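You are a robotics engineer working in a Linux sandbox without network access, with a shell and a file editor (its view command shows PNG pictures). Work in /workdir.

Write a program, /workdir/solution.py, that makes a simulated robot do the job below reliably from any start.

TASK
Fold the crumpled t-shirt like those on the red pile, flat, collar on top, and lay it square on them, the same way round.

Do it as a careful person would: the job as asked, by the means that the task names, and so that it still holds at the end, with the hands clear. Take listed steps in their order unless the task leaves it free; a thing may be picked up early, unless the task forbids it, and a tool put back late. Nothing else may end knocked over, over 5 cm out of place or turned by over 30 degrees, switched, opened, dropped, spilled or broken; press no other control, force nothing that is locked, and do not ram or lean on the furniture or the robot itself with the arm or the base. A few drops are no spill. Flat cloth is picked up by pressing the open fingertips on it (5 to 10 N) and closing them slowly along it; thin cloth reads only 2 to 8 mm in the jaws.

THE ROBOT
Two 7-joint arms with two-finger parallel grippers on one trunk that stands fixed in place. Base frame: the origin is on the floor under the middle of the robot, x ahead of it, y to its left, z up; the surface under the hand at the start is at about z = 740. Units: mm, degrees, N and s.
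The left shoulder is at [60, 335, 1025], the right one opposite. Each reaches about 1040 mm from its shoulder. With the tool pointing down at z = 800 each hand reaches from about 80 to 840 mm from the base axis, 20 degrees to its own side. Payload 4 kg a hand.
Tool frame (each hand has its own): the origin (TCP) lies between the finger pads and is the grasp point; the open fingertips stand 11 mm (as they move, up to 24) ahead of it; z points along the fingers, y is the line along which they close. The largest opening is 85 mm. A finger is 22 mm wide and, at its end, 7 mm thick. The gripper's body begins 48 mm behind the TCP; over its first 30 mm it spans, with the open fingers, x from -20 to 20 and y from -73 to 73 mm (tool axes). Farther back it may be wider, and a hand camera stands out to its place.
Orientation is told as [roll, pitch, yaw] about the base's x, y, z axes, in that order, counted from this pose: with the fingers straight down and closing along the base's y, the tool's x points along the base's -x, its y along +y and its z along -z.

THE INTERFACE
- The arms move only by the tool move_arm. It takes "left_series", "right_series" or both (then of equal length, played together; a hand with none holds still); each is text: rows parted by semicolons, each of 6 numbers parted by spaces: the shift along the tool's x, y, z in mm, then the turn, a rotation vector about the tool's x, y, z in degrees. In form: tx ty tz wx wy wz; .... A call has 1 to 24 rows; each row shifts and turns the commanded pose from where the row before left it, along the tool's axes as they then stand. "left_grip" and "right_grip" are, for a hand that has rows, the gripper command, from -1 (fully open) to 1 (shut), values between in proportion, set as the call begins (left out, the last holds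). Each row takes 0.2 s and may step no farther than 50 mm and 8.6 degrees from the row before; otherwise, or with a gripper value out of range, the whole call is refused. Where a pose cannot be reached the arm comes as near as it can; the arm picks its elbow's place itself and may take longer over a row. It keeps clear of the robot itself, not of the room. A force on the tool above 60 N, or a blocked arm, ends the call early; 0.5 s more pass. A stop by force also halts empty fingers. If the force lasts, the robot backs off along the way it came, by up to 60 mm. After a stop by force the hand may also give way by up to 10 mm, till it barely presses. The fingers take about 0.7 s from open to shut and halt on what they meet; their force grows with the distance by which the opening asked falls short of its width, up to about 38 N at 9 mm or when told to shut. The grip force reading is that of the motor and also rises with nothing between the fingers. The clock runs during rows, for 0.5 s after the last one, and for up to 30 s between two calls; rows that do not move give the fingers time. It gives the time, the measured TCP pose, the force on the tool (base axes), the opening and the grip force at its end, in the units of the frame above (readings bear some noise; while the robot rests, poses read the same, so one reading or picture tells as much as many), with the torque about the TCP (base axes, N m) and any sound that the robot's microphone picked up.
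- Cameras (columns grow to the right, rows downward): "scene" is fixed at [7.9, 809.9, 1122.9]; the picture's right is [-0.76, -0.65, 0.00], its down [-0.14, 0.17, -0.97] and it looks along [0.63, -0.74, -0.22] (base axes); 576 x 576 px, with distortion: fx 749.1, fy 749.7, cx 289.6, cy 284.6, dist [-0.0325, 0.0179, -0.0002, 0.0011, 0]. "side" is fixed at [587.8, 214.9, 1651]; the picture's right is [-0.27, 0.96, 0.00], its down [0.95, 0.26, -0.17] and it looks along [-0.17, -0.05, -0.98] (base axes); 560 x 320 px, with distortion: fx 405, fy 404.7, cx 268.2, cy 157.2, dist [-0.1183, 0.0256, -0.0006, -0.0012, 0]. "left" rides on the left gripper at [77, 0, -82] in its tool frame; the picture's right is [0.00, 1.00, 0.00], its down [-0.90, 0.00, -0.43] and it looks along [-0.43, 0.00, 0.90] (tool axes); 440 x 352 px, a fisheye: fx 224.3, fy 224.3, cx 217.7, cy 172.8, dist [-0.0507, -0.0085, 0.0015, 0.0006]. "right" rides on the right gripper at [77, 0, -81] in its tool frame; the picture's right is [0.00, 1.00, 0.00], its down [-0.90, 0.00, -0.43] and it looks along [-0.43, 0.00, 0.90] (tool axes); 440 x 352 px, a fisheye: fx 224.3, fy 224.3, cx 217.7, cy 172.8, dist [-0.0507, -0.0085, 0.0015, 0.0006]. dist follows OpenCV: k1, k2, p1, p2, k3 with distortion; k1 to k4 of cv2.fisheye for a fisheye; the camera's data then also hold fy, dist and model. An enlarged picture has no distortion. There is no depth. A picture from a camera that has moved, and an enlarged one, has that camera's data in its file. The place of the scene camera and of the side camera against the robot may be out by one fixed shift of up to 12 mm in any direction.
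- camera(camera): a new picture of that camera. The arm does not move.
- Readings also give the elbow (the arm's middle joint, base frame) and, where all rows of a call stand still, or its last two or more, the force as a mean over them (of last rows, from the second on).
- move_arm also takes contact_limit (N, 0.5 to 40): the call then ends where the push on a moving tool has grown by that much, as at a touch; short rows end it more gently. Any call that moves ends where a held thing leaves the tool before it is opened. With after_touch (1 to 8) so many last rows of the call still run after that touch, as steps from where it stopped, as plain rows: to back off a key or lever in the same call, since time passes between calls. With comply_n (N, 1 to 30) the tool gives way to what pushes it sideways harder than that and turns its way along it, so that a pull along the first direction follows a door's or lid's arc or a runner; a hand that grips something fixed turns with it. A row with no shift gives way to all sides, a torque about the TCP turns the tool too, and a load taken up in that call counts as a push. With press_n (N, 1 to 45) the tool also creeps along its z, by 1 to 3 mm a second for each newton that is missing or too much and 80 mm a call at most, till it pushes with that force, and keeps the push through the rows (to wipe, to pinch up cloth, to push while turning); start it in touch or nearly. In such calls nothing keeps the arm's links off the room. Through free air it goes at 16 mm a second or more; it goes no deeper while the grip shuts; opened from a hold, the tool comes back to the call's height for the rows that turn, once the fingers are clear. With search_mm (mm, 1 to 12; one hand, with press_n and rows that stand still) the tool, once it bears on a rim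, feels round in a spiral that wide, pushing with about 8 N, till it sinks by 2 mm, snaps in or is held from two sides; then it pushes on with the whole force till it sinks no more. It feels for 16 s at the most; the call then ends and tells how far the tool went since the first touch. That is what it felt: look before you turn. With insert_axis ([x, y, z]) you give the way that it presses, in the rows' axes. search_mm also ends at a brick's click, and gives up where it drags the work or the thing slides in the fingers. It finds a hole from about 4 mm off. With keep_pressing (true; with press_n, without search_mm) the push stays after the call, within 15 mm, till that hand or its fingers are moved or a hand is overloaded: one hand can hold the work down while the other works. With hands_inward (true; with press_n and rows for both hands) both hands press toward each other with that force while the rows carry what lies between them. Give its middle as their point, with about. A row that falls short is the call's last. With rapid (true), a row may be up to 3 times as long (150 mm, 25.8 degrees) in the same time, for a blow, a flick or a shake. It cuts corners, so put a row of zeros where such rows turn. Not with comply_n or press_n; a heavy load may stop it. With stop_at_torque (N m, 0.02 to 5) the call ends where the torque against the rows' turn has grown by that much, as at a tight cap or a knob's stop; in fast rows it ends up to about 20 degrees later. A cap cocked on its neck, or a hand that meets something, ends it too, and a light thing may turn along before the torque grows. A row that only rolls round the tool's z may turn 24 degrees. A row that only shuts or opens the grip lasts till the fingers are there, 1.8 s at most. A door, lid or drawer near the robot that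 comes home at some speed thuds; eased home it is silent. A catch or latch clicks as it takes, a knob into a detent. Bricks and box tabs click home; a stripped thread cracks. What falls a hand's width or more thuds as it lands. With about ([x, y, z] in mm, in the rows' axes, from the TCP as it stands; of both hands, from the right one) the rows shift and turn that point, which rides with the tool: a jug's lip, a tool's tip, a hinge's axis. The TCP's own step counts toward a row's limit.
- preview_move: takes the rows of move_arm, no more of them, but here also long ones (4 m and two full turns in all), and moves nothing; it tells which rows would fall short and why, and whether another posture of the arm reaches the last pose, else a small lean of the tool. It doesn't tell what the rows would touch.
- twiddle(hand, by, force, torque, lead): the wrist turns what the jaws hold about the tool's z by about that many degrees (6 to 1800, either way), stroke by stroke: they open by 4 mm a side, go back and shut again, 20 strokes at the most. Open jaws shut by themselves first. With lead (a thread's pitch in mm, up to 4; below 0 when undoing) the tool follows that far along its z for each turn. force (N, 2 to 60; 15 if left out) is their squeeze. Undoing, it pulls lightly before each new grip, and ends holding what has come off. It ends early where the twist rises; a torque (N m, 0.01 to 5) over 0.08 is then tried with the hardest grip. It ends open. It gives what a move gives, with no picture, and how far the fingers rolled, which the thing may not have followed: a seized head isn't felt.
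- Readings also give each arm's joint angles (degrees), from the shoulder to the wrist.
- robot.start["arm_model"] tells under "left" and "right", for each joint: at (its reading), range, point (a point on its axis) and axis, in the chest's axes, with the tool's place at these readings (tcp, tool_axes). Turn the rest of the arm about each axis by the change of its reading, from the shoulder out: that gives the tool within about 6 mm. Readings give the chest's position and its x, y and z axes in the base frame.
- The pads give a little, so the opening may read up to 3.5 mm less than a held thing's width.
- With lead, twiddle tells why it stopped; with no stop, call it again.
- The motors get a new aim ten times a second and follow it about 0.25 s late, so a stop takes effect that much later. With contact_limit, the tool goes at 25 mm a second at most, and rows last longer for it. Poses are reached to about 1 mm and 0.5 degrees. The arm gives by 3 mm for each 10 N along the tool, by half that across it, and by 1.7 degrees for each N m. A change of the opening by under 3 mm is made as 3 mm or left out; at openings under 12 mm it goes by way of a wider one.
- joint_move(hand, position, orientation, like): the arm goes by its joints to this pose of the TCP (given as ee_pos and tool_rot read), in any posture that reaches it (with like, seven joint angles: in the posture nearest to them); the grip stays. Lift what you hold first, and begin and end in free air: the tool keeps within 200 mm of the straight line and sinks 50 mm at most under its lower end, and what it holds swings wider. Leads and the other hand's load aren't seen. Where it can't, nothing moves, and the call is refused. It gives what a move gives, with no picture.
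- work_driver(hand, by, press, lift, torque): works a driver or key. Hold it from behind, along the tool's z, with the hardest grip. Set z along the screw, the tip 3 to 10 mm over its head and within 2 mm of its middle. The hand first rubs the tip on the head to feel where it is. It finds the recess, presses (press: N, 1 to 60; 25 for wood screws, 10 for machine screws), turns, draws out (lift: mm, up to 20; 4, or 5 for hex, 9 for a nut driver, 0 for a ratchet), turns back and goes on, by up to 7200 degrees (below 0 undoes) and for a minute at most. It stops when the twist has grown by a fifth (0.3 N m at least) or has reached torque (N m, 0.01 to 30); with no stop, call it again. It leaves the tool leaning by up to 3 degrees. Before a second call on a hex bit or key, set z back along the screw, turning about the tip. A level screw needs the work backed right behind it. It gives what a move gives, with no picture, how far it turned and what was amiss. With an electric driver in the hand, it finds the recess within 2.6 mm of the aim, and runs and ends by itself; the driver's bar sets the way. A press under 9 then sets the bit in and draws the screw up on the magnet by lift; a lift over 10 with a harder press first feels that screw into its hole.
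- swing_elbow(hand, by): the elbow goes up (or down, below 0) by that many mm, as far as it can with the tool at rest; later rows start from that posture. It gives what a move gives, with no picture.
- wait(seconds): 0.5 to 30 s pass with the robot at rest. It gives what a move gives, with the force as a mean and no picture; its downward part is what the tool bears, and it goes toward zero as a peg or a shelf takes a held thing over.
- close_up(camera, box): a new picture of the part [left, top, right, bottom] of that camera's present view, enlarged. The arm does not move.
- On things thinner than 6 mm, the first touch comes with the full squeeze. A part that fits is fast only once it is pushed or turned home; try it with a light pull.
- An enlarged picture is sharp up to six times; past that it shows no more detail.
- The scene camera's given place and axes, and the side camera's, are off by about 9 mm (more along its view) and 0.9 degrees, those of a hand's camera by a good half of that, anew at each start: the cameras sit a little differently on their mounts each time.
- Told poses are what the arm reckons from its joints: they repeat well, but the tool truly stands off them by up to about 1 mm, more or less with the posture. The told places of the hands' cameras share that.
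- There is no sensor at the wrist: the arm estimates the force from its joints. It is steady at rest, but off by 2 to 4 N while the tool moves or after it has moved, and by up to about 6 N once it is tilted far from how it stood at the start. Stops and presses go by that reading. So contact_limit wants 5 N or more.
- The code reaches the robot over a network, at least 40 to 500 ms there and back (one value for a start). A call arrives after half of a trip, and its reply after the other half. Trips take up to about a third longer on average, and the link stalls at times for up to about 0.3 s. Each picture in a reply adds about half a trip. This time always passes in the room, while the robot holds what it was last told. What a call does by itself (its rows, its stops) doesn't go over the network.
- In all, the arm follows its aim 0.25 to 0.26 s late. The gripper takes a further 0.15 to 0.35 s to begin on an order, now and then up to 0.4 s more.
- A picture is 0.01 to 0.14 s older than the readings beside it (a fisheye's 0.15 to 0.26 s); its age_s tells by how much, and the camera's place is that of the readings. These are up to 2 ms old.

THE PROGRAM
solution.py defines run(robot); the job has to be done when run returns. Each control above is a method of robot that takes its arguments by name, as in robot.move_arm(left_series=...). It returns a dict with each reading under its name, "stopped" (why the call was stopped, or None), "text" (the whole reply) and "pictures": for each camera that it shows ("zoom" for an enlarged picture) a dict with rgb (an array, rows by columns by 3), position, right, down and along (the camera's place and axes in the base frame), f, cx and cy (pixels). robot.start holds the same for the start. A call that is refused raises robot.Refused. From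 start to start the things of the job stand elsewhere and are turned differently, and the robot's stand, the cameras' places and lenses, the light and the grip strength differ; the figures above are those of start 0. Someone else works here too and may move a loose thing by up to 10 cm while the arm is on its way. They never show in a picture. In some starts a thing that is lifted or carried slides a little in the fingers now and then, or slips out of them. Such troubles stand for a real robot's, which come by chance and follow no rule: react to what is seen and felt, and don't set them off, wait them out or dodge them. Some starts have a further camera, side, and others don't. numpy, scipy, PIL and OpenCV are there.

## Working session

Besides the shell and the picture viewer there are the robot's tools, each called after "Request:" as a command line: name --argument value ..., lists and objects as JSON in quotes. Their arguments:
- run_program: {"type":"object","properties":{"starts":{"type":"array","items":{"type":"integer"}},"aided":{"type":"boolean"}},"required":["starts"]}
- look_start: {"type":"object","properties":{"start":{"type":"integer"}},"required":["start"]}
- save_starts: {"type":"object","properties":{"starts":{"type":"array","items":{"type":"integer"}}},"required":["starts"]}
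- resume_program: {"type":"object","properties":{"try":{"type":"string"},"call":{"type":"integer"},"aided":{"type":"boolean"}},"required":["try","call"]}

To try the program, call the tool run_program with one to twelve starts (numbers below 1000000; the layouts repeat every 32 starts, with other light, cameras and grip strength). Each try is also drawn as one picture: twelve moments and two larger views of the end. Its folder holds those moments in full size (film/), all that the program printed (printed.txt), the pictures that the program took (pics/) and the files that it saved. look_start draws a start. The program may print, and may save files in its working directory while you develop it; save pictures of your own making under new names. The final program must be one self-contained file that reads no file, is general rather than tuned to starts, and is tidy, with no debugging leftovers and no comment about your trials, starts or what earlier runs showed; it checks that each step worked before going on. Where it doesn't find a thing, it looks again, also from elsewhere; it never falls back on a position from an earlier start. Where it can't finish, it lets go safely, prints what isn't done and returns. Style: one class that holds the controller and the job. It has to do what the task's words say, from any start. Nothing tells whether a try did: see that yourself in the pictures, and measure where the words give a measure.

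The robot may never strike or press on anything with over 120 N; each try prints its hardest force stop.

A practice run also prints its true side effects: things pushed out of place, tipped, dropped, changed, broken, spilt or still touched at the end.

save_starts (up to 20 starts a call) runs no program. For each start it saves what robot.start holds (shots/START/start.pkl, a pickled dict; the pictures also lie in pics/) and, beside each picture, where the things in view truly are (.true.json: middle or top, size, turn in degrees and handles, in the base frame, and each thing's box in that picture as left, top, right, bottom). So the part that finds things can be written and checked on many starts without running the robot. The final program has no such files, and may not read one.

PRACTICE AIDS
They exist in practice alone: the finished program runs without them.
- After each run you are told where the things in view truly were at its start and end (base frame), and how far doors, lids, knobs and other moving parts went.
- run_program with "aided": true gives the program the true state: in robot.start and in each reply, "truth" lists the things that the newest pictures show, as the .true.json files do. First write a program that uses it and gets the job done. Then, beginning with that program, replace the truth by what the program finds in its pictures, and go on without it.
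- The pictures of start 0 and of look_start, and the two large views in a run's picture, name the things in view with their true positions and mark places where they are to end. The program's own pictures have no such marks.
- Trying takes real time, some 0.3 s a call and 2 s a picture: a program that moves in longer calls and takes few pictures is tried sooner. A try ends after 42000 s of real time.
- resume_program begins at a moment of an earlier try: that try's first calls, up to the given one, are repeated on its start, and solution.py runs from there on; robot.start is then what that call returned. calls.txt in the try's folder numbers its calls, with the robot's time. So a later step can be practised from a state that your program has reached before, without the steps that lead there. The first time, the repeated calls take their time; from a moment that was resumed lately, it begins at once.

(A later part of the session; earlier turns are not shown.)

View /workdir/dev/v1.png

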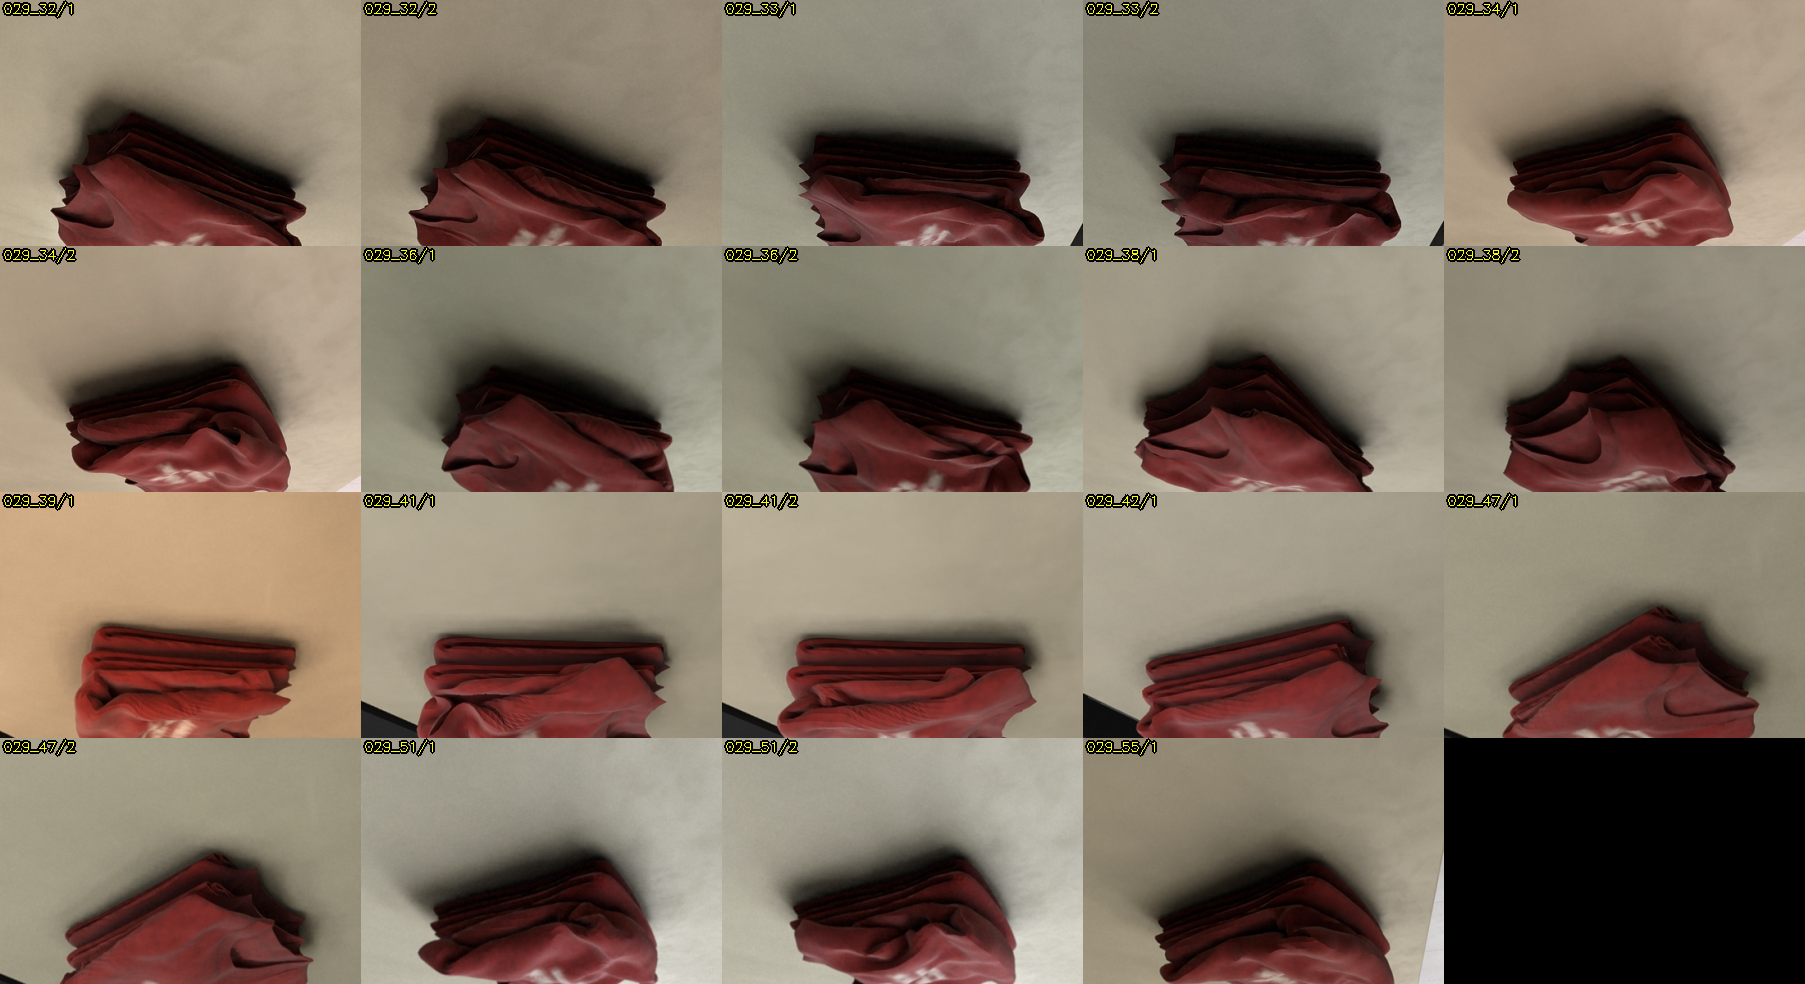

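View /workdir/dev/v.png

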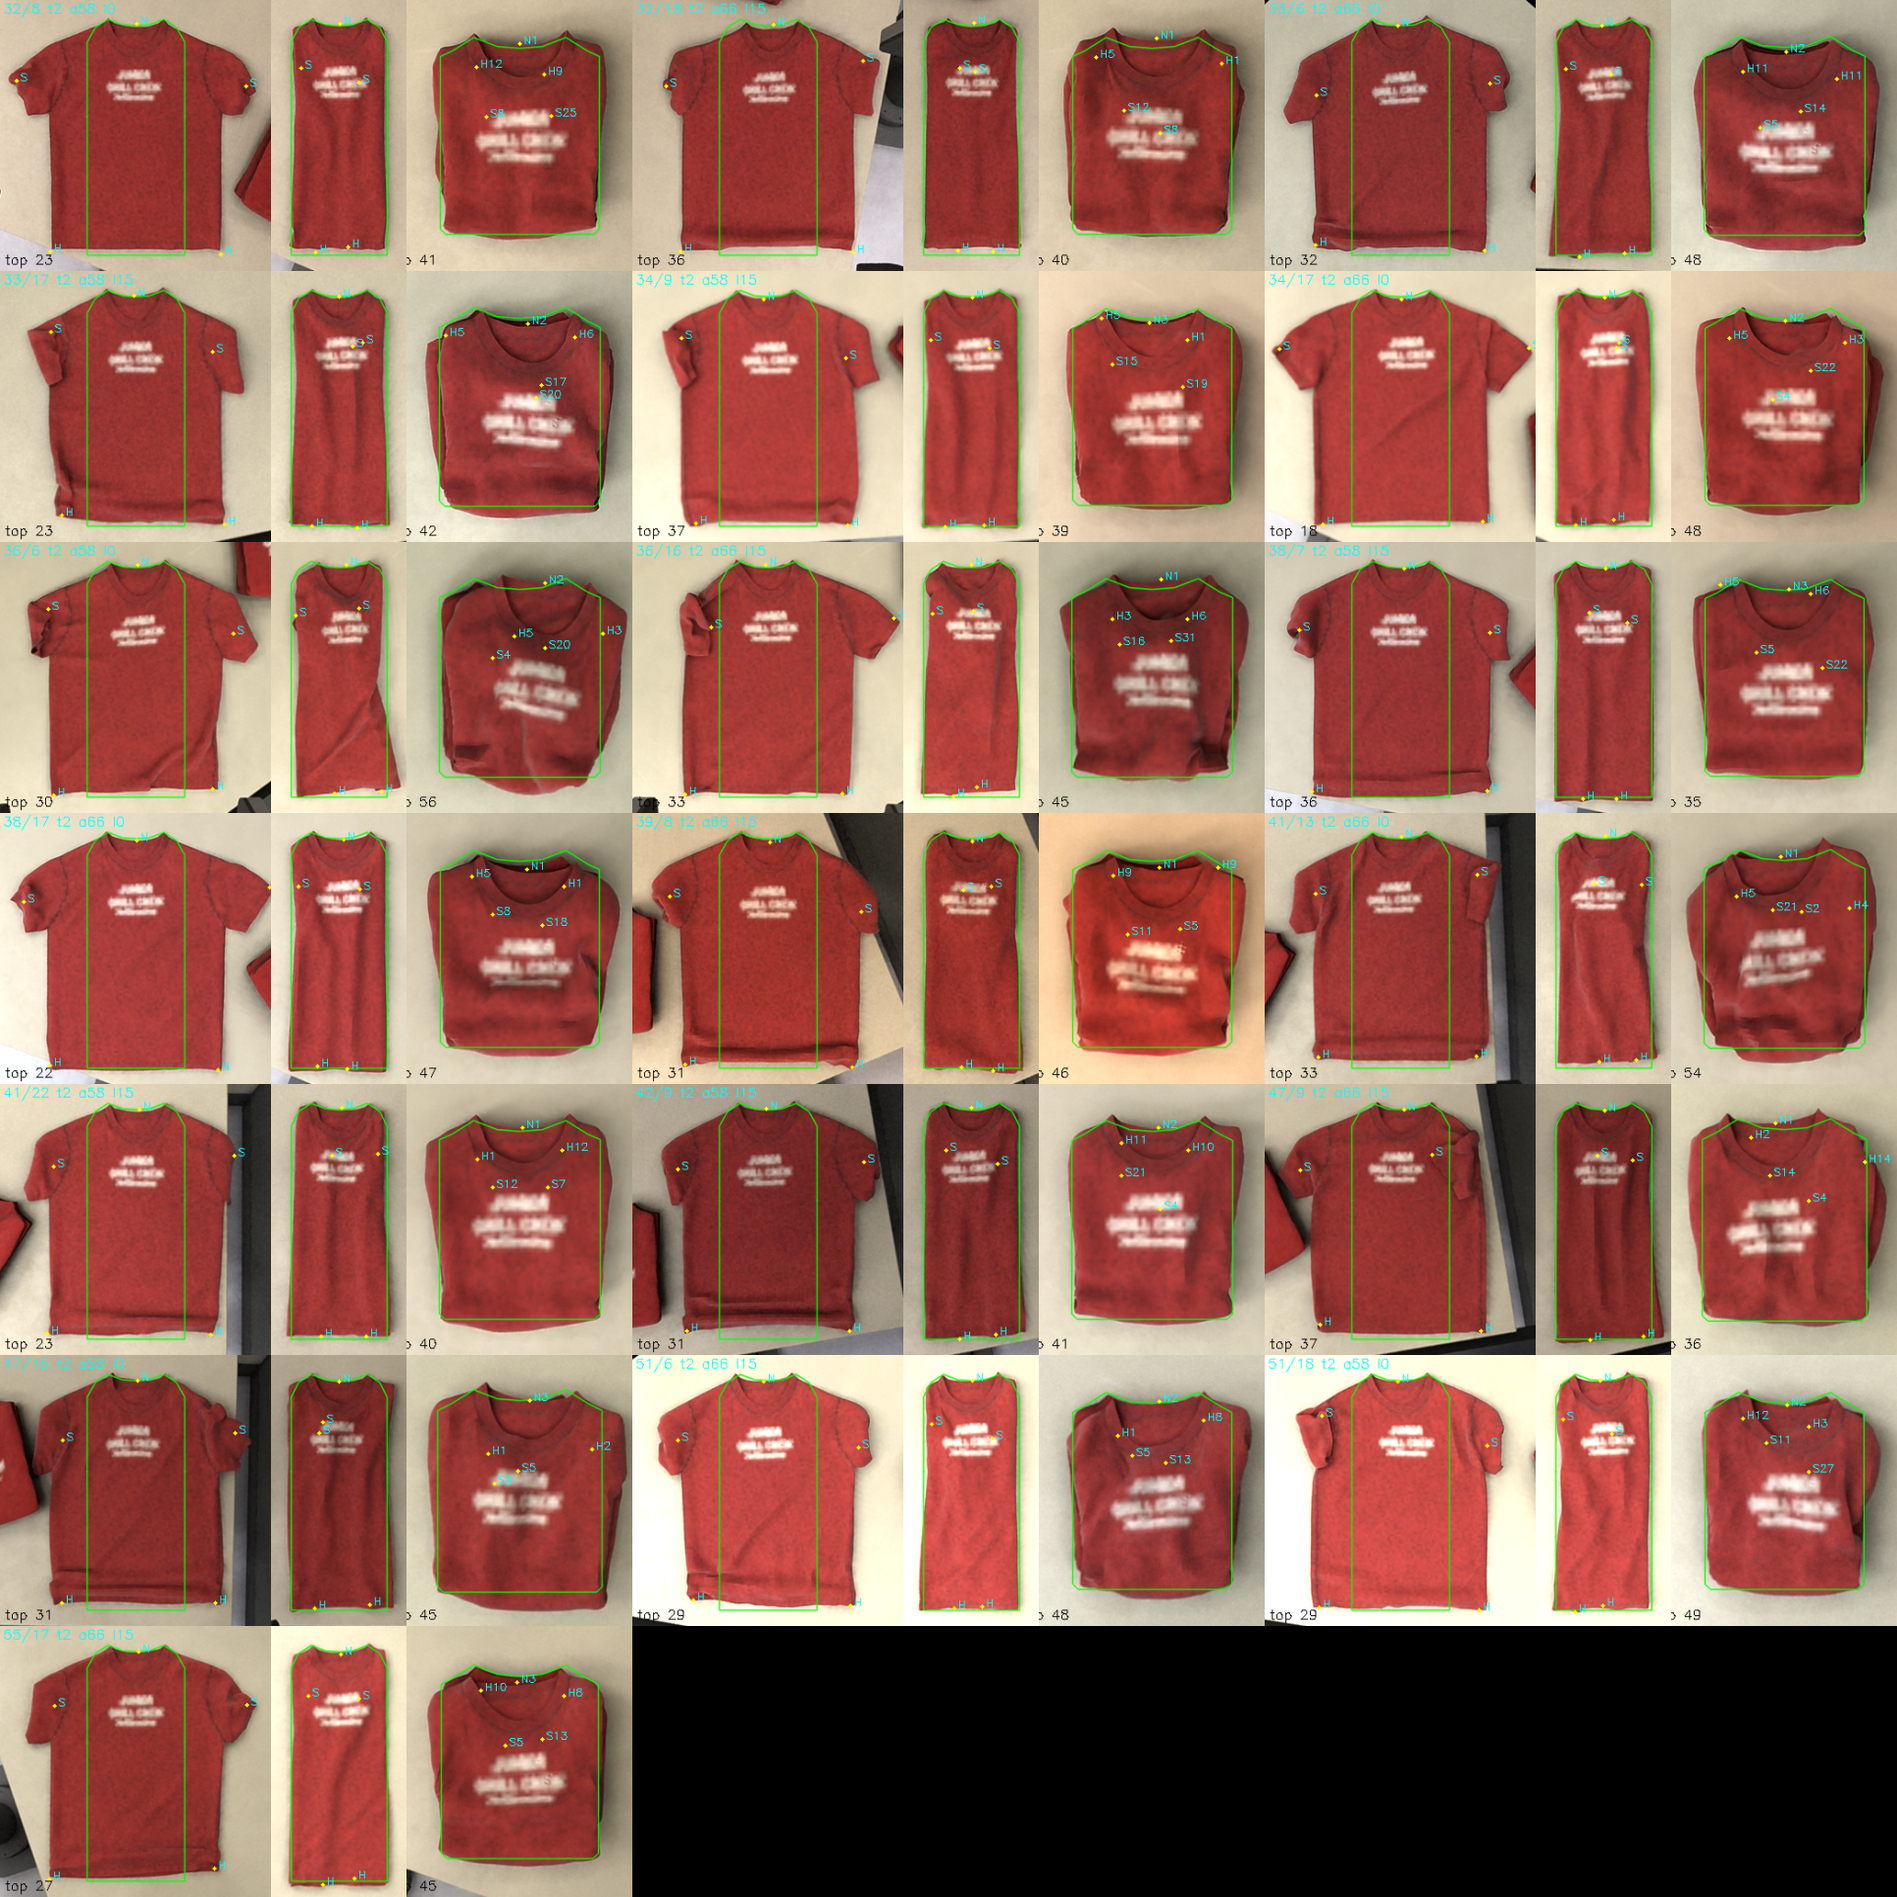

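```bash
cd /workdir; sh_() { grep -vE "plan \[|truth|look>" runs/029_start$1/log.txt | grep -B$3 -A$4 -m$5 "trouble $2" | cut -c1-300 | sed -E 's/^\[ *[0-9]+\] //; s/t=[0-9.]+ //'; echo ------; }; sh_ 55 "a pinch" 12 1 1; sh_ 42 "the left hand" 12 10 1; sh_ 59 "the arm stopped in row 3" 10 10 1
```

```text
#168 approach>park>travel 6r  L[429,620,1020,30,0,0] F[-0.3,1.4,0.7] w70.4 q[-13,25,40,79,-16,81,23] R[426,-620,1018,-30,0,0] F[-0.6,-1.8,1.2] w70.1 q[-39,22,0,79,0,79,8]
#169 pinch>approach>unwind 0r  L[570,133,880,-90,47,2] F[-0.3,3.0,0.0] w70.4 q[-24,46,-31,93,-34,50,116]
#170 pinch>approach>unwind 0r  R[567,0,880,88,-12,11] F[0.9,-1.6,3.3] w70.1 q[35,64,2,26,1,105,56]
#171 pinch>approach>travel 1r  L[569,132,830,-90,47,2] F[-2.5,2.4,1.1] w70.4 q[-24,52,-31,94,-34,45,120] R[567,1,830,88,-13,13] F[-1.2,-0.4,-0.4] w70.1 q[35,69,2,26,1,103,56]
#173 fold>pinch>pinch 1r  L[569,131,794,-90,47,0] F[-0.4,2.2,0.8] w70.4 q[-23,57,-30,92,-33,44,120] R[568,0,795,88,-13,13] F[1.7,-1.6,-0.5] w70.1 q[35,70,2,29,1,98,55]
#174 pinch>pinch>touch_down 6r  L[569,132,739,-90,48,0] F[-0.9,1.4,1.0] w70.4 q[-24,63,-31,92,-32,40,124] R[569,0,742,88,-13,12] F[0.3,-0.7,5.3] w70.7 q[35,73,2,33,2,92,55]
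#175 pinch>pinch>grip 1r  L[570,133,740,-90,48,0] F[-1.0,1.8,5.6] w0.3 q[-24,63,-30,92,-32,40,124] R[569,2,744,88,-13,12] F[-0.1,0.7,7.9] w6.4 q[35,72,2,34,2,91,55]
#176 pinch>pinch>grip 1r  L[569,133,738,-90,47,0] F[-1.9,0.6,0.6] w70.7 q[-23,64,-30,91,-32,40,124]
#177 fold>pinch>pinch 1r  L[570,139,759,-90,47,0] F[0.0,1.0,-1.6] w70.7 q[-23,61,-29,92,-33,43,123]
#178 pinch>pinch>touch_down 3r  L[570,139,737,-90,47,0] F[-0.6,0.7,2.0] w70.7 q[-24,63,-30,91,-33,41,125]
#179 pinch>pinch>grip 1r  L[570,138,740,-90,48,0] F[-3.1,1.0,4.5] w0.0 q[-24,63,-30,92,-33,41,125]
#180 pinch>pinch>grip 1r  L[570,138,741,-90,48,0] F[-1.3,0.7,-0.5] w70.4 q[-24,63,-30,92,-33,40,125] R[568,2,744,88,-13,12] F[1.1,0.3,1.5] w70.1 q[35,73,2,33,2,92,55]
  * trouble a pinch missed the cloth
#181 recover>let_go>grip 1r  L[570,138,741,-90,48,0] F[-1.4,0.6,-0.5] w45.6 q[-24,63,-30,92,-33,40,125] R[569,2,746,88,-13,12] F[0.2,-0.8,2.2] w44.8 q[35,72,2,33,2,91,55]
------
#366 approach>park>unwind 0r  R[430,-578,1020,-30,0,0] F[0.3,0.8,0.6] w70.4 q[-32,19,4,84,-1,77,5]
#367 pinch>approach>unwind 0r  R[549,-210,880,-91,21,0] F[-1.8,0.1,-0.8] w70.4 q[26,40,1,79,19,72,-125]
#368 pinch>approach>unwind 0r  L[523,-339,880,85,-5,-26] F[0.6,-1.2,0.7] w69.9 q[66,67,16,25,4,70,-147]
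#369 pinch>approach>travel 1r  L[522,-339,829,85,-7,-22] F[1.6,-1.5,0.0] w69.9 q[64,69,13,28,2,65,-146] R[548,-210,830,-95,21,-4] F[-0.6,0.4,-2.1] w69.9 q[25,46,1,76,16,72,-125]
#371 fold>pinch>pinch 1r  L[521,-340,794,86,-9,-15] F[0.9,-1.6,-0.7] w69.9 q[60,74,9,21,-2,69,-143] R[549,-209,794,-94,22,-4] F[-1.4,0.4,0.4] w70.4 q[26,50,2,77,17,68,-126]
#372 pinch>pinch>touch_down 6r  L[522,-339,743,87,-10,-15] F[-1.1,-1.7,2.9] w69.9 q[60,76,9,25,-3,62,-143] R[548,-210,738,-94,22,-4] F[-2.5,0.4,-1.4] w70.4 q[26,55,3,79,17,62,-128]
#373 pinch>pinch>grip 1r  L[523,-340,744,87,-10,-16] F[0.1,-2.3,3.3] w4.4 q[60,76,9,26,-3,61,-143] R[550,-209,742,-94,21,-4] F[0.6,-1.2,7.4] w5.5 q[26,54,2,78,18,62,-128]
#374 pinch>pinch>grip 1r  L[523,-339,742,87,-10,-15] F[1.2,-2.8,3.2] w70.4 q[60,76,9,26,-3,61,-143]
#375 fold>pinch>pinch 1r  L[522,-345,760,86,-9,-15] F[0.2,-1.1,-0.8] w69.9 q[60,77,10,20,-3,66,-143]
#376 pinch>pinch>touch_down 3r  L[520,-346,742,86,-10,-15] F[0.8,-2.1,4.9] w70.8 q[60,78,10,21,-3,64,-144]
#377 pinch>pinch>grip 1r  L[521,-346,743,86,-10,-16] F[-0.2,-2.8,4.7] w4.4 q[60,77,10,23,-2,63,-143]
#378 fold>lay_down 24r  L[492,-140,1002,-7,9,-61] F[-31.2,-20.6,-5.7] w4.4 q[54,38,48,103,82,-78,-141] R[531,-127,1013,5,13,-2] F[27.4,13.1,3.4] w5.5 q[11,22,-25,84,18,66,-34]
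  * trouble the left hand fell short
#379 recover>let_go>grip 1r  L[491,-140,997,-7,8,-60] F[-30.5,-19.5,-9.6] w42.3 q[54,39,48,102,83,-77,-142]
#380 let_go>put_down>travel 6r  L[439,635,1007,31,-3,-1] F[1.1,-1.8,-0.6] w45.5 q[-3,42,74,74,142,-95,-141] R[529,-251,790,13,7,0] F[-0.1,-0.5,0.0] w5.3 q[-6,37,-21,106,23,33,-17]
#381 let_go>put_down>grip 1r  R[529,-251,790,13,7,0] F[-0.1,-0.6,-0.3] w45.3 q[-6,37,-21,106,23,33,-17]
#382 let_go>put_down>rise 3r  R[531,-251,910,13,7,0] F[0.3,-1.0,-0.5] w45.3 q[-11,27,-29,98,16,52,-11]
#383 let_go>park>travel 4r  L[431,620,1020,30,0,0] F[1.6,0.3,-0.5] w45.5 q[3,38,78,80,144,-91,-140] R[430,-578,1020,-30,0,0] F[-0.1,0.0,0.0] w45.3 q[-45,20,-15,83,5,78,0]
  * SEE 19 at call 386 area 31348 print 2968
  * OP draw_out [ 764. -408.  -30.] t2 a66 l0
#387 approach>park>travel 4r  L[430,620,1019,30,0,0] F[1.5,-0.8,0.0] w85.1 q[3,37,78,80,143,-90,-139] R[432,-576,1021,-30,0,0] F[-0.2,0.1,-0.6] w85.1 q[-43,20,-14,83,5,78,-1]
#388 pinch>approach>unwind 0r  R[633,-70,880,28,-11,0] F[-0.3,-0.2,-1.9] w85.1 q[26,64,10,26,-8,101,6]
#389 pinch>approach>travel 1r  L[430,620,1020,30,0,0] F[0.6,-0.9,-1.0] w32.0 q[4,38,78,80,144,-90,-140] R[633,-69,830,29,-14,0] F[-0.4,-0.8,-1.5] w44.4 q[26,69,9,24,-8,101,6]
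------
  * OP stack [586. 499.  90.] t2 a66 l15
#366 approach>park>travel 6r  L[429,620,1021,30,0,0] F[-0.4,-0.4,-0.9] w85.2 q[-4,29,57,80,-24,84,30] R[432,-615,1019,-30,0,0] F[-3.0,-2.5,1.7] w85.2 q[-7,27,50,80,-20,82,26]
#367 pinch>approach>unwind 0r  L[652,293,879,6,-4,-8] F[0.4,-0.5,0.4] w85.2 q[1,47,5,61,-12,75,0]
#368 pinch>approach>unwind 0r  R[521,290,881,-2,9,11] F[-1.9,-2.0,0.8] w85.2 q[58,64,18,27,-16,77,-53]
#369 pinch>approach>travel 1r  L[655,292,830,6,-5,-8] F[-0.1,-0.9,-0.2] w70.4 q[1,52,5,62,-13,72,1] R[521,289,829,-3,8,9] F[-1.6,-2.8,1.0] w70.1 q[58,68,19,27,-16,74,-53]
#371 fold>pinch>pinch 1r  L[652,292,795,6,-6,-1] F[-0.2,-1.1,0.9] w70.4 q[6,55,8,61,-9,70,-4] R[521,289,794,-3,9,6] F[-1.9,-2.6,1.3] w70.1 q[58,72,19,23,-15,76,-55]
#372 pinch>pinch>touch_down 6r  L[653,292,739,6,-6,-1] F[0.7,-0.8,1.4] w70.4 q[6,59,8,63,-9,64,-4] R[522,289,738,-3,9,6] F[-1.4,-2.2,2.2] w70.4 q[59,76,19,26,-15,70,-55]
#373 pinch>pinch>grip 1r  L[655,293,743,6,-5,-1] F[-0.9,0.4,7.6] w6.8 q[6,59,8,64,-9,63,-4] R[523,290,743,-3,9,6] F[-0.6,-2.6,7.9] w8.1 q[59,75,19,26,-15,70,-55]
#374 fold>lay_down 24r  L[513,-59,1006,-39,-8,4] F[0.9,-0.1,0.0] w5.9 q[42,53,-3,26,6,109,-3] R[439,22,1005,-51,7,33] F[-1.4,-1.9,0.6] w6.5 q[-4,29,-80,108,-114,-56,24]
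#375 fold>lay_down 15r stopped in row 3 (left hand): the arm was blocked (arm near the other arm); the commanded  L[502,-78,1008,-43,-8,10] F[-2.0,-0.5,-1.3] w5.9 q[39,59,-51,24,52,115,-13] R[432,12,1009,-56,6,30] F[-2.3,-2.1,1.0] w6.5 q[-2,29,-79,106,-118,-61,24]
  * trouble the arm stopped in row 3 (left hand): the arm was blocked (arm near the other arm); the commanded pose is now the measured one
#376 recover>let_go>grip 1r  L[504,-76,1009,-43,-8,9] F[0.0,0.2,-0.7] w45.3 q[39,59,-51,23,51,115,-12]
#377 recover>let_go>unwind 0r  L[430,621,1020,30,0,0] F[-0.2,-0.7,-0.1] w45.3 q[-36,22,4,79,-2,79,10]
#378 let_go>put_down>travel 6r  L[430,620,1020,30,0,0] F[0.2,-1.0,-0.8] w45.3 q[-36,23,4,78,-2,79,10] R[532,225,800,50,4,5] F[-1.6,-3.3,1.1] w5.9 q[37,81,-85,25,-102,-91,167]
#379 let_go>put_down>grip 1r  R[532,225,800,50,4,5] F[-1.8,-3.4,0.6] w45.3 q[37,81,-85,26,-102,-91,166]
#380 let_go>put_down>rise 3r  R[531,225,890,50,4,5] F[-2.7,-2.2,1.8] w45.3 q[45,77,-112,9,-75,-102,175]
      ! right hand out of reach, approached as far as the arm can: row 3 (row 3: joint 7 at its end (1 is at the shoulder); short by 20.0 mm and 0.0 degrees)
#381 let_go>park>travel 8r  L[429,620,1020,30,0,0] F[0.2,0.1,-0.6] w45.3 q[-36,22,4,79,-2,79,9] R[428,-615,1024,-30,0,0] F[-0.9,-3.2,1.6] w45.3 q[-72,65,-115,78,-112,-118,133]
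  * SEE 22 at call 384 area 32412 print 1568
  * OP draw_out [606. 574.  60.] t2 a66 l15
#385 approach>park>travel 4r  L[431,617,1021,30,0,0] F[-0.5,0.5,1.1] w85.2 q[-35,22,5,78,-2,79,10] R[430,-616,1020,-30,0,0] F[-1.5,-2.3,1.7] w85.2 q[-75,57,-101,78,-121,-106,140]
------
```

```bash
cd /workdir; grep -h "preview" runs/029_*/log.txt | cut -c1-200; for d in $(ls -dv runs/029_*); do awk -v d=${d##*start} '/\* OP stack/{p=1;printf "\n%s %s:", d, $(NF-1)} /\* OP|\* SEE|FINAL/&&!/OP stack/{p=0} p&&/pinch>grip/{s=$0; while(match(s,/ w[0-9.]+/)){w=substr(s,RSTART+2,RLENGTH-2); if(w+0<30) printf " %s", w; s=substr(s,RSTART+RLENGTH)}; printf " |"}' $d/log.txt; done
```

```text
      preview right hand would fall short: row 11 (row 11: the arm would meet the robot's body; short by 11.0 mm and 2.0 degrees; no clear posture reaches the last pose from here; it does with the too
      preview right hand would fall short: row 11 (row 11: the arm would meet the robot's body; short by 9.0 mm and 1.0 degrees; another posture of the arm reaches the last pose)
      preview left hand would fall short: row 11, 13 (row 11: the arm would meet the other arm; short by 9.0 mm and 4.0 degrees; another posture of the arm reaches the last pose)
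      preview left hand would fall short: row 6, 7, 8, 9, 10, 11, 12, 13, 14, 15, 16, 17 (row 6: joint 4 at its end (1 is at the shoulder); short by 37.0 mm and 16.0 degrees; another posture of the ar
      preview left hand would fall short: row 6, 7, 8, 9, 10, 11, 12, 13, 14, 15, 16, 17, 18 (row 6: joint 4 at its end (1 is at the shoulder); short by 33.0 mm and 17.0 degrees; another posture of th
      preview left hand would fall short: row 11 (row 11: the arm would meet the other arm; short by 20.0 mm and 3.0 degrees; another posture of the arm reaches the last pose)
      preview left hand would fall short: row 11 (row 11: the arm would meet the other arm; short by 19.0 mm and 3.0 degrees; another posture of the arm reaches the last pose)
      preview left hand would fall short: row 11 (row 11: the arm would meet the robot's body; short by 14.0 mm and 2.0 degrees; another posture of the arm reaches the last pose)
      preview left hand would fall short: row 10 (row 10: the arm would meet the other arm; short by 15.0 mm and 2.0 degrees; another posture of the arm reaches the last pose)
      preview left hand would fall short: row 11 (row 11: the arm would meet the other arm; short by 57.0 mm and 7.0 degrees; no clear posture reaches the last pose from here; it does with the tool tu
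      preview left hand would fall short: row 13 (row 13: the arm would meet the other arm; short by 52.0 mm and 7.0 degrees; another posture of the arm reaches the last pose)
      preview left hand would fall short: row 11, 12 (row 11: the arm would meet the other arm; short by 36.0 mm and 3.0 degrees; no clear posture reaches the last pose from here; it does with the too

32 a58: 7.2 8.1 |
32 a66: 7.2 8.1 |
33 a66: 7.2 8.4 |
33 a58: 6.4 7.2 |
34 a58: 8.0 7.6 |
34 a66: 7.2 4.8 | | 4.0 |
36 a58: 4.3 8.0 | | 4.3 |
36 a66: 5.2 4.3 | | 4.8 5.2 |
38 a58: 8.0 8.0 |
38 a66: 6.8 6.8 |
39 a66: 7.9 6.5 |
41 a66: 4.4 6.8 | | 4.0 |
41 a58: 7.6 7.2 |
42 a58: 7.6 7.6 |
42 a66: 4.4 5.5 | | 4.4 |
47 a66: 7.1 6.5 |
47 a58: 7.8 8.4 |
51 a66: 4.3 7.2 | | 6.1 |
51 a58: 7.2 6.5 |
55 a66: 0.3 6.4 | | 0.0 | |
55 a66: 7.7 6.4 |
59 a66: 6.8 8.1 |
```

```bash
cd /workdir; ls; wc -l dev/src/*; cat dev/src/a_head.py
```

```text
__pycache__
dev
pics
runs
shots
solution.py
start0
  243 dev/src/a_head.py
  254 dev/src/b_see.py
  417 dev/src/c_ctl.py
  206 dev/src/d_job.py
  230 dev/src/e_job.py
   10 dev/src/f_run.py
   93 dev/src/y_dev.py
 1453 total
"""Folds a crumpled t-shirt like those on the pile and lays it square on them.

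The shirt is hung up and laid out again until it lies flat with its print up. Then both sides
and the lower half are tucked under, and the packet, if it is neat, is laid on the pile.

A hand pose is six numbers: the place of the fingertips, then yaw (the side that the hand's
camera is on), pitch (about the closing line) and roll, in degrees. A frame is a place on the
table and a heading; its coordinates run to the left of that heading and back against it.
"""
import itertools
from contextlib import suppress

import cv2
import numpy as np
from scipy import ndimage, optimize
from scipy.spatial.transform import Rotation

HANDS = ("left", "right")
OTHER = {"left": "right", "right": "left"}
SIDE = {"left": 1, "right": -1}
TABLE = 740.0
MOST_PINCHES = 60


# Plane geometry

def unit(degrees):
    a = np.radians(degrees)
    return np.stack([np.cos(a), np.sin(a)], -1)


def heading(v):
    return np.degrees(np.arctan2(v[..., 1], v[..., 0]))


def wrap(degrees, period=360):
    return (degrees + period / 2) % period - period / 2


def length(v):
    return np.linalg.norm(v, axis=-1)


def place(frame, points):
    """A frame's coordinates as places on the table."""
    points = np.asarray(points, float)
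    return frame[..., :2] + points[..., :1] * unit(frame[..., 2] + 90) - points[..., 1:2] * unit(frame[..., 2])


def within(frame, points):
    """Places on the table in a frame's coordinates."""
    return (points - frame[:2]) @ np.stack([unit(frame[2] + 90), -unit(frame[2])], -1)


def alike(frames, frame):
    return (length(frames[:, :2] - frame[:2]) < 100) & (np.abs(wrap(frames[:, 2] - frame[2])) < 21)


def box_distance(points, low, high):
    """The distance of points from a box, negative inside it."""
    beyond = np.maximum(low - points, points - high)
    return length(np.maximum(beyond, 0)) + np.minimum(beyond.max(-1), 0)


def mirrored(half):
    half = np.array(half, float)
    return np.vstack([half, np.c_[-half[::-1, 0], half[::-1, 1:]]])


def resample(polygon, spacing):
    ring = np.vstack([polygon, polygon[:1]])
    run = np.r_[0, np.cumsum(length(np.diff(ring, axis=0)))]
    at = np.linspace(0, run[-1], int(run[-1] / spacing), endpoint=False)
    return np.stack([np.interp(at, run, ring[:, k]) for k in (0, 1)], -1)


# The arms

SHOULDER = {"left": np.array([60.0, 335.0, 1025.0]), "right": np.array([60.0, -335.0, 1025.0])}
UPPER_ARM, FOREARM, HAND_LENGTH, FINGERTIP = 420.0, 315.0, 309.5, 24.0
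# Balls that cover a hand, the fingers last: place in the tool's axes, and radius.
HAND_BALLS = np.array([(0, 0, -245, 46), (0, 0, -185, 46), (0, 0, -130, 44), (0, 35, -70, 32),
                       (0, -35, -70, 32), (77, 0, -90, 28), (58, 22, -175, 26),
                       (58, -22, -175, 26), (0, 0, -10, 22)], float)
RADII = np.r_[55, 62, 68, 62, 56, 52, 50, HAND_BALLS[:, 3]]
MOST_STRAIN = 4
# The degrees by which yaw, pitch and roll may readily differ at each pose of a lay, and from
# one pose to the next. A hand that turns in the plane of the cloth it holds twists a fold open.
NEAT_GIVE = np.array([(20, 40, 10), (12, 40, 0), (25, 40, 30), (25, 50, 40), (25, 50, 40), (20, 40, 30),
                      (15, 30, 15), (30, 40, 40)], float)
LOOSE_GIVE = np.array([(30, 40, 10), (25, 40, 0), (50, 40, 30)] + [(90, 50, 50)] * 3 + [(90, 35, 30), (90, 40, 40)], float)
LOOSE_DRIFT, FOLD_DRIFT = (30, 18, 30), (2, 2, 30)


def tip_offset(axes):
    """From the TCP to the point under the fingertips that is level with their lowest edge."""
    offset = FINGERTIP * axes[..., 2]
    offset[..., 2] -= 11 * np.abs(axes[..., 2, 0]) + 4 * np.abs(axes[..., 2, 1])
    return offset


def tool_frame(pose):
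    """The TCP and the tool's axes (as columns) of one hand pose or of many."""
    pose = np.asarray(pose, float)
    angles = pose[..., [3, 5, 4]].reshape(-1, 3) * [1, 1, -1]
    axes = Rotation.from_euler("ZXY", angles, degrees=True).as_matrix() * [1, -1, -1]
    axes = axes.reshape(pose.shape[:-1] + (3, 3))
    return pose[..., :3] - tip_offset(axes), axes


def arm_model(hand, pose, clearance):
    """Ball centres along an arm, and by how far it is past its own limits and the room's."""
    tcp, axes = tool_frame(pose)
    shoulder = SHOULDER[hand]
    wrist = tcp - HAND_LENGTH * axes[..., 2]
    reach = length(wrist - shoulder)
    out = (wrist - shoulder) / reach[..., None]
    span = np.clip(reach, 200, UPPER_ARM + FOREARM - 2)[..., None]
    along = (UPPER_ARM ** 2 - FOREARM ** 2 + span ** 2) / (2 * span)
    up = np.array([0, 0, 1.0]) - out * out[..., 2:]
    elbow = shoulder + along * out + np.sqrt(UPPER_ARM ** 2 - along ** 2) * up / length(up)[..., None]
    links = [shoulder + t * (elbow - shoulder) for t in (0.35, 0.7, 1)]
    links += [elbow + t * (wrist - elbow) for t in (0.25, 0.5, 0.75, 1)]
    palm = tcp[..., None, :] + HAND_BALLS[:, :3] @ np.swapaxes(axes, -1, -2)
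    forearm = (wrist - elbow) / length(wrist - elbow)[..., None]
    bend = np.degrees(np.arccos(np.clip((forearm * axes[..., 2]).sum(-1), -1, 1)))
    twist = np.abs(wrap(pose[..., 3] - heading(pose[..., :2] - shoulder[:2])))
    lean = np.degrees(np.arccos(np.clip(-axes[..., 2, 2], -1, 1)))
    balls = np.concatenate([np.stack(links, -2), palm], -2)
    crowded = (RADII + 10 - clearance(balls))[..., :-1].max(-1)
    excess = np.stack([(reach - 720) / 2, (300 - reach) / 4, (bend - 106) / 1.5,
                       (twist - 140) / 4, (lean - 65) / 5, crowded / 1.2], -1)
    return balls, np.maximum(excess, 0)


def gaps(left, right):
    """The distance of each ball of the left arm from the right arm."""
    square = ((left ** 2).sum(-1)[..., :, None] + (right ** 2).sum(-1)[..., None, :]
              - 2 * left @ np.swapaxes(right, -1, -2))
    return (np.sqrt(np.maximum(square, 1)) - RADII[:, None] - RADII).min(-1)


def strain(poses, clearance):
    """By how far both arms are past their limits or too near each other, at each pose."""
    (left, a), (right, b) = (arm_model(hand, poses[hand], clearance) for hand in HANDS)
    return np.concatenate([a, b, np.maximum(25 - gaps(left, right), 0) / 4], -1)


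def ease(wanted, give, drift, clearance, rounds=12):
    """Turns the hands as little as needed for both arms to follow their tracks.

    wanted and give hold, for each hand, poses and the degrees by which each angle may
    readily differ; drift is how much of that may come about between two poses. Returns the
    poses, the cost of the changes and the strain that is left.
    """
    base = np.stack([wanted[hand] for hand in HANDS])
    base[..., 3] = np.unwrap(base[..., 3], period=360)
    scale = np.stack([give[hand] for hand in HANDS])
    free = np.flatnonzero(scale > 0)

    def poses_at(x):
        change = np.zeros((len(x), scale.size))
        change[:, free] = x
        change = change.reshape((-1,) + scale.shape) * scale
        return base + np.concatenate([0 * change, change], -1), change

    def strain_along(poses):
        between = [poses[:, :, :-1] + t * np.diff(poses, axis=2) for t in (1 / 3, 2 / 3)]
        return strain(dict(zip(HANDS, np.swapaxes(np.concatenate([poses] + between, 2), 0, 1))), clearance)

    def residuals(x):
        poses, change = poses_at(x)
        parts = x, np.diff(change, axis=2) / drift, strain_along(poses)
        return np.hstack([part.reshape(len(x), -1) for part in parts])

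    x = np.zeros(len(free))
    for _ in range(rounds):
        r = residuals(x + np.vstack([0 * x, 1e-3 * np.eye(len(x))]))
        jacobian = (r[1:] - r[0]).T / 1e-3
        step = -np.linalg.solve(jacobian.T @ jacobian, jacobian.T @ r[0])
        tries = x + np.array([0, 0.05, 0.15, 0.35, 0.65, 1])[:, None] * step
        costs = (residuals(tries) ** 2).sum(1)
        x = tries[costs.argmin()]
        if costs.min() > 0.995 * costs[0]:
            break
    poses = poses_at(x[None])[0]
    return dict(zip(HANDS, poses[0])), float(costs.min()), float(strain_along(poses).max())


def workable(options, most_cost=np.inf, most_strain=MOST_STRAIN):
    """The plans among these results of ease that are within the arms' means."""
    return [plan for plan, cost, left in options if cost < most_cost and left <= most_strain]


def turned_round(track):
    """The same track with the hand's camera on the other side."""
    return np.asarray(track, float) * [1, 1, 1, 1, -1, -1] + [0, 0, 0, 180, 0, 0]


def effort_table(heights, yaws):
    """How hard places are to reach, by their distance from the shoulder, height and the hand's yaw."""
    far, high, yaw, lean = np.meshgrid(np.arange(0, 1400, 20), heights, yaws, np.arange(-47, 70, 5), indexing="ij")
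    poses = np.stack([60 + far, 335 + 0 * far, TABLE + high, yaw, lean, 0 * far], -1).astype(float)
    excess = arm_model("left", poses, lambda points: points[..., 2] - TABLE)[1]
    return np.minimum((lean / 30) ** 2 + (excess ** 2).sum(-1) / 4, 300).min(-1).squeeze()


CARRY_EFFORT, PINCH_EFFORT = effort_table(np.arange(0, 640, 20), [0]), effort_table([0], np.arange(0, 91, 10))


def effort(tips, yaws=None):
    """A quick estimate of how hard it is to have the given hands at these places and heights.

    With yaws, they are to pinch there, and so can lean in one direction only.
    """
    total = 0
    for hand, tip in tips.items():
        arm = tip[..., :2] - SHOULDER[hand][:2]
        table, index = CARRY_EFFORT, tip[..., 2] / 20
        if yaws is not None:
            table, index = PINCH_EFFORT, np.abs(wrap(yaws[hand] - heading(arm), 180)) / 10
        total += ndimage.map_coordinates(table, [length(arm) / 20, index], order=1, mode="nearest")
        if OTHER[hand] in tips:
            other = tips[OTHER[hand]][..., :2] - SHOULDER[hand][:2]
            beside = SIDE[hand] * (other[..., 0] * arm[..., 1] - other[..., 1] * arm[..., 0]) / length(arm)
            before = np.clip((length(arm) - length(other)) / 150, 0, 1)
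            total += (before * np.maximum(150 + 0.1 * tip[..., 2] - beside, 0) / 35) ** 2
    return total


def shared_effort(frames, points, yaw=None):
    """The effort of two points of each frame, for both ways to share them out; yaw is the frame's own."""
    tips = np.swapaxes(raised(frames, points), 0, 1)
    yaws = None if yaw is None else dict.fromkeys(HANDS, frames[:, 2] + yaw)
    return np.array([effort(dict(zip(order, tips)), yaws) for order in (HANDS, HANDS[::-1])])


def raised(frames, points):
    """Points given as two frame coordinates and a height, in each of many frames."""
    points = np.asarray(points, float)
    flat = place(frames[:, None], points)
    return np.dstack([flat, np.broadcast_to(points[:, 2], flat.shape[:2])])
```

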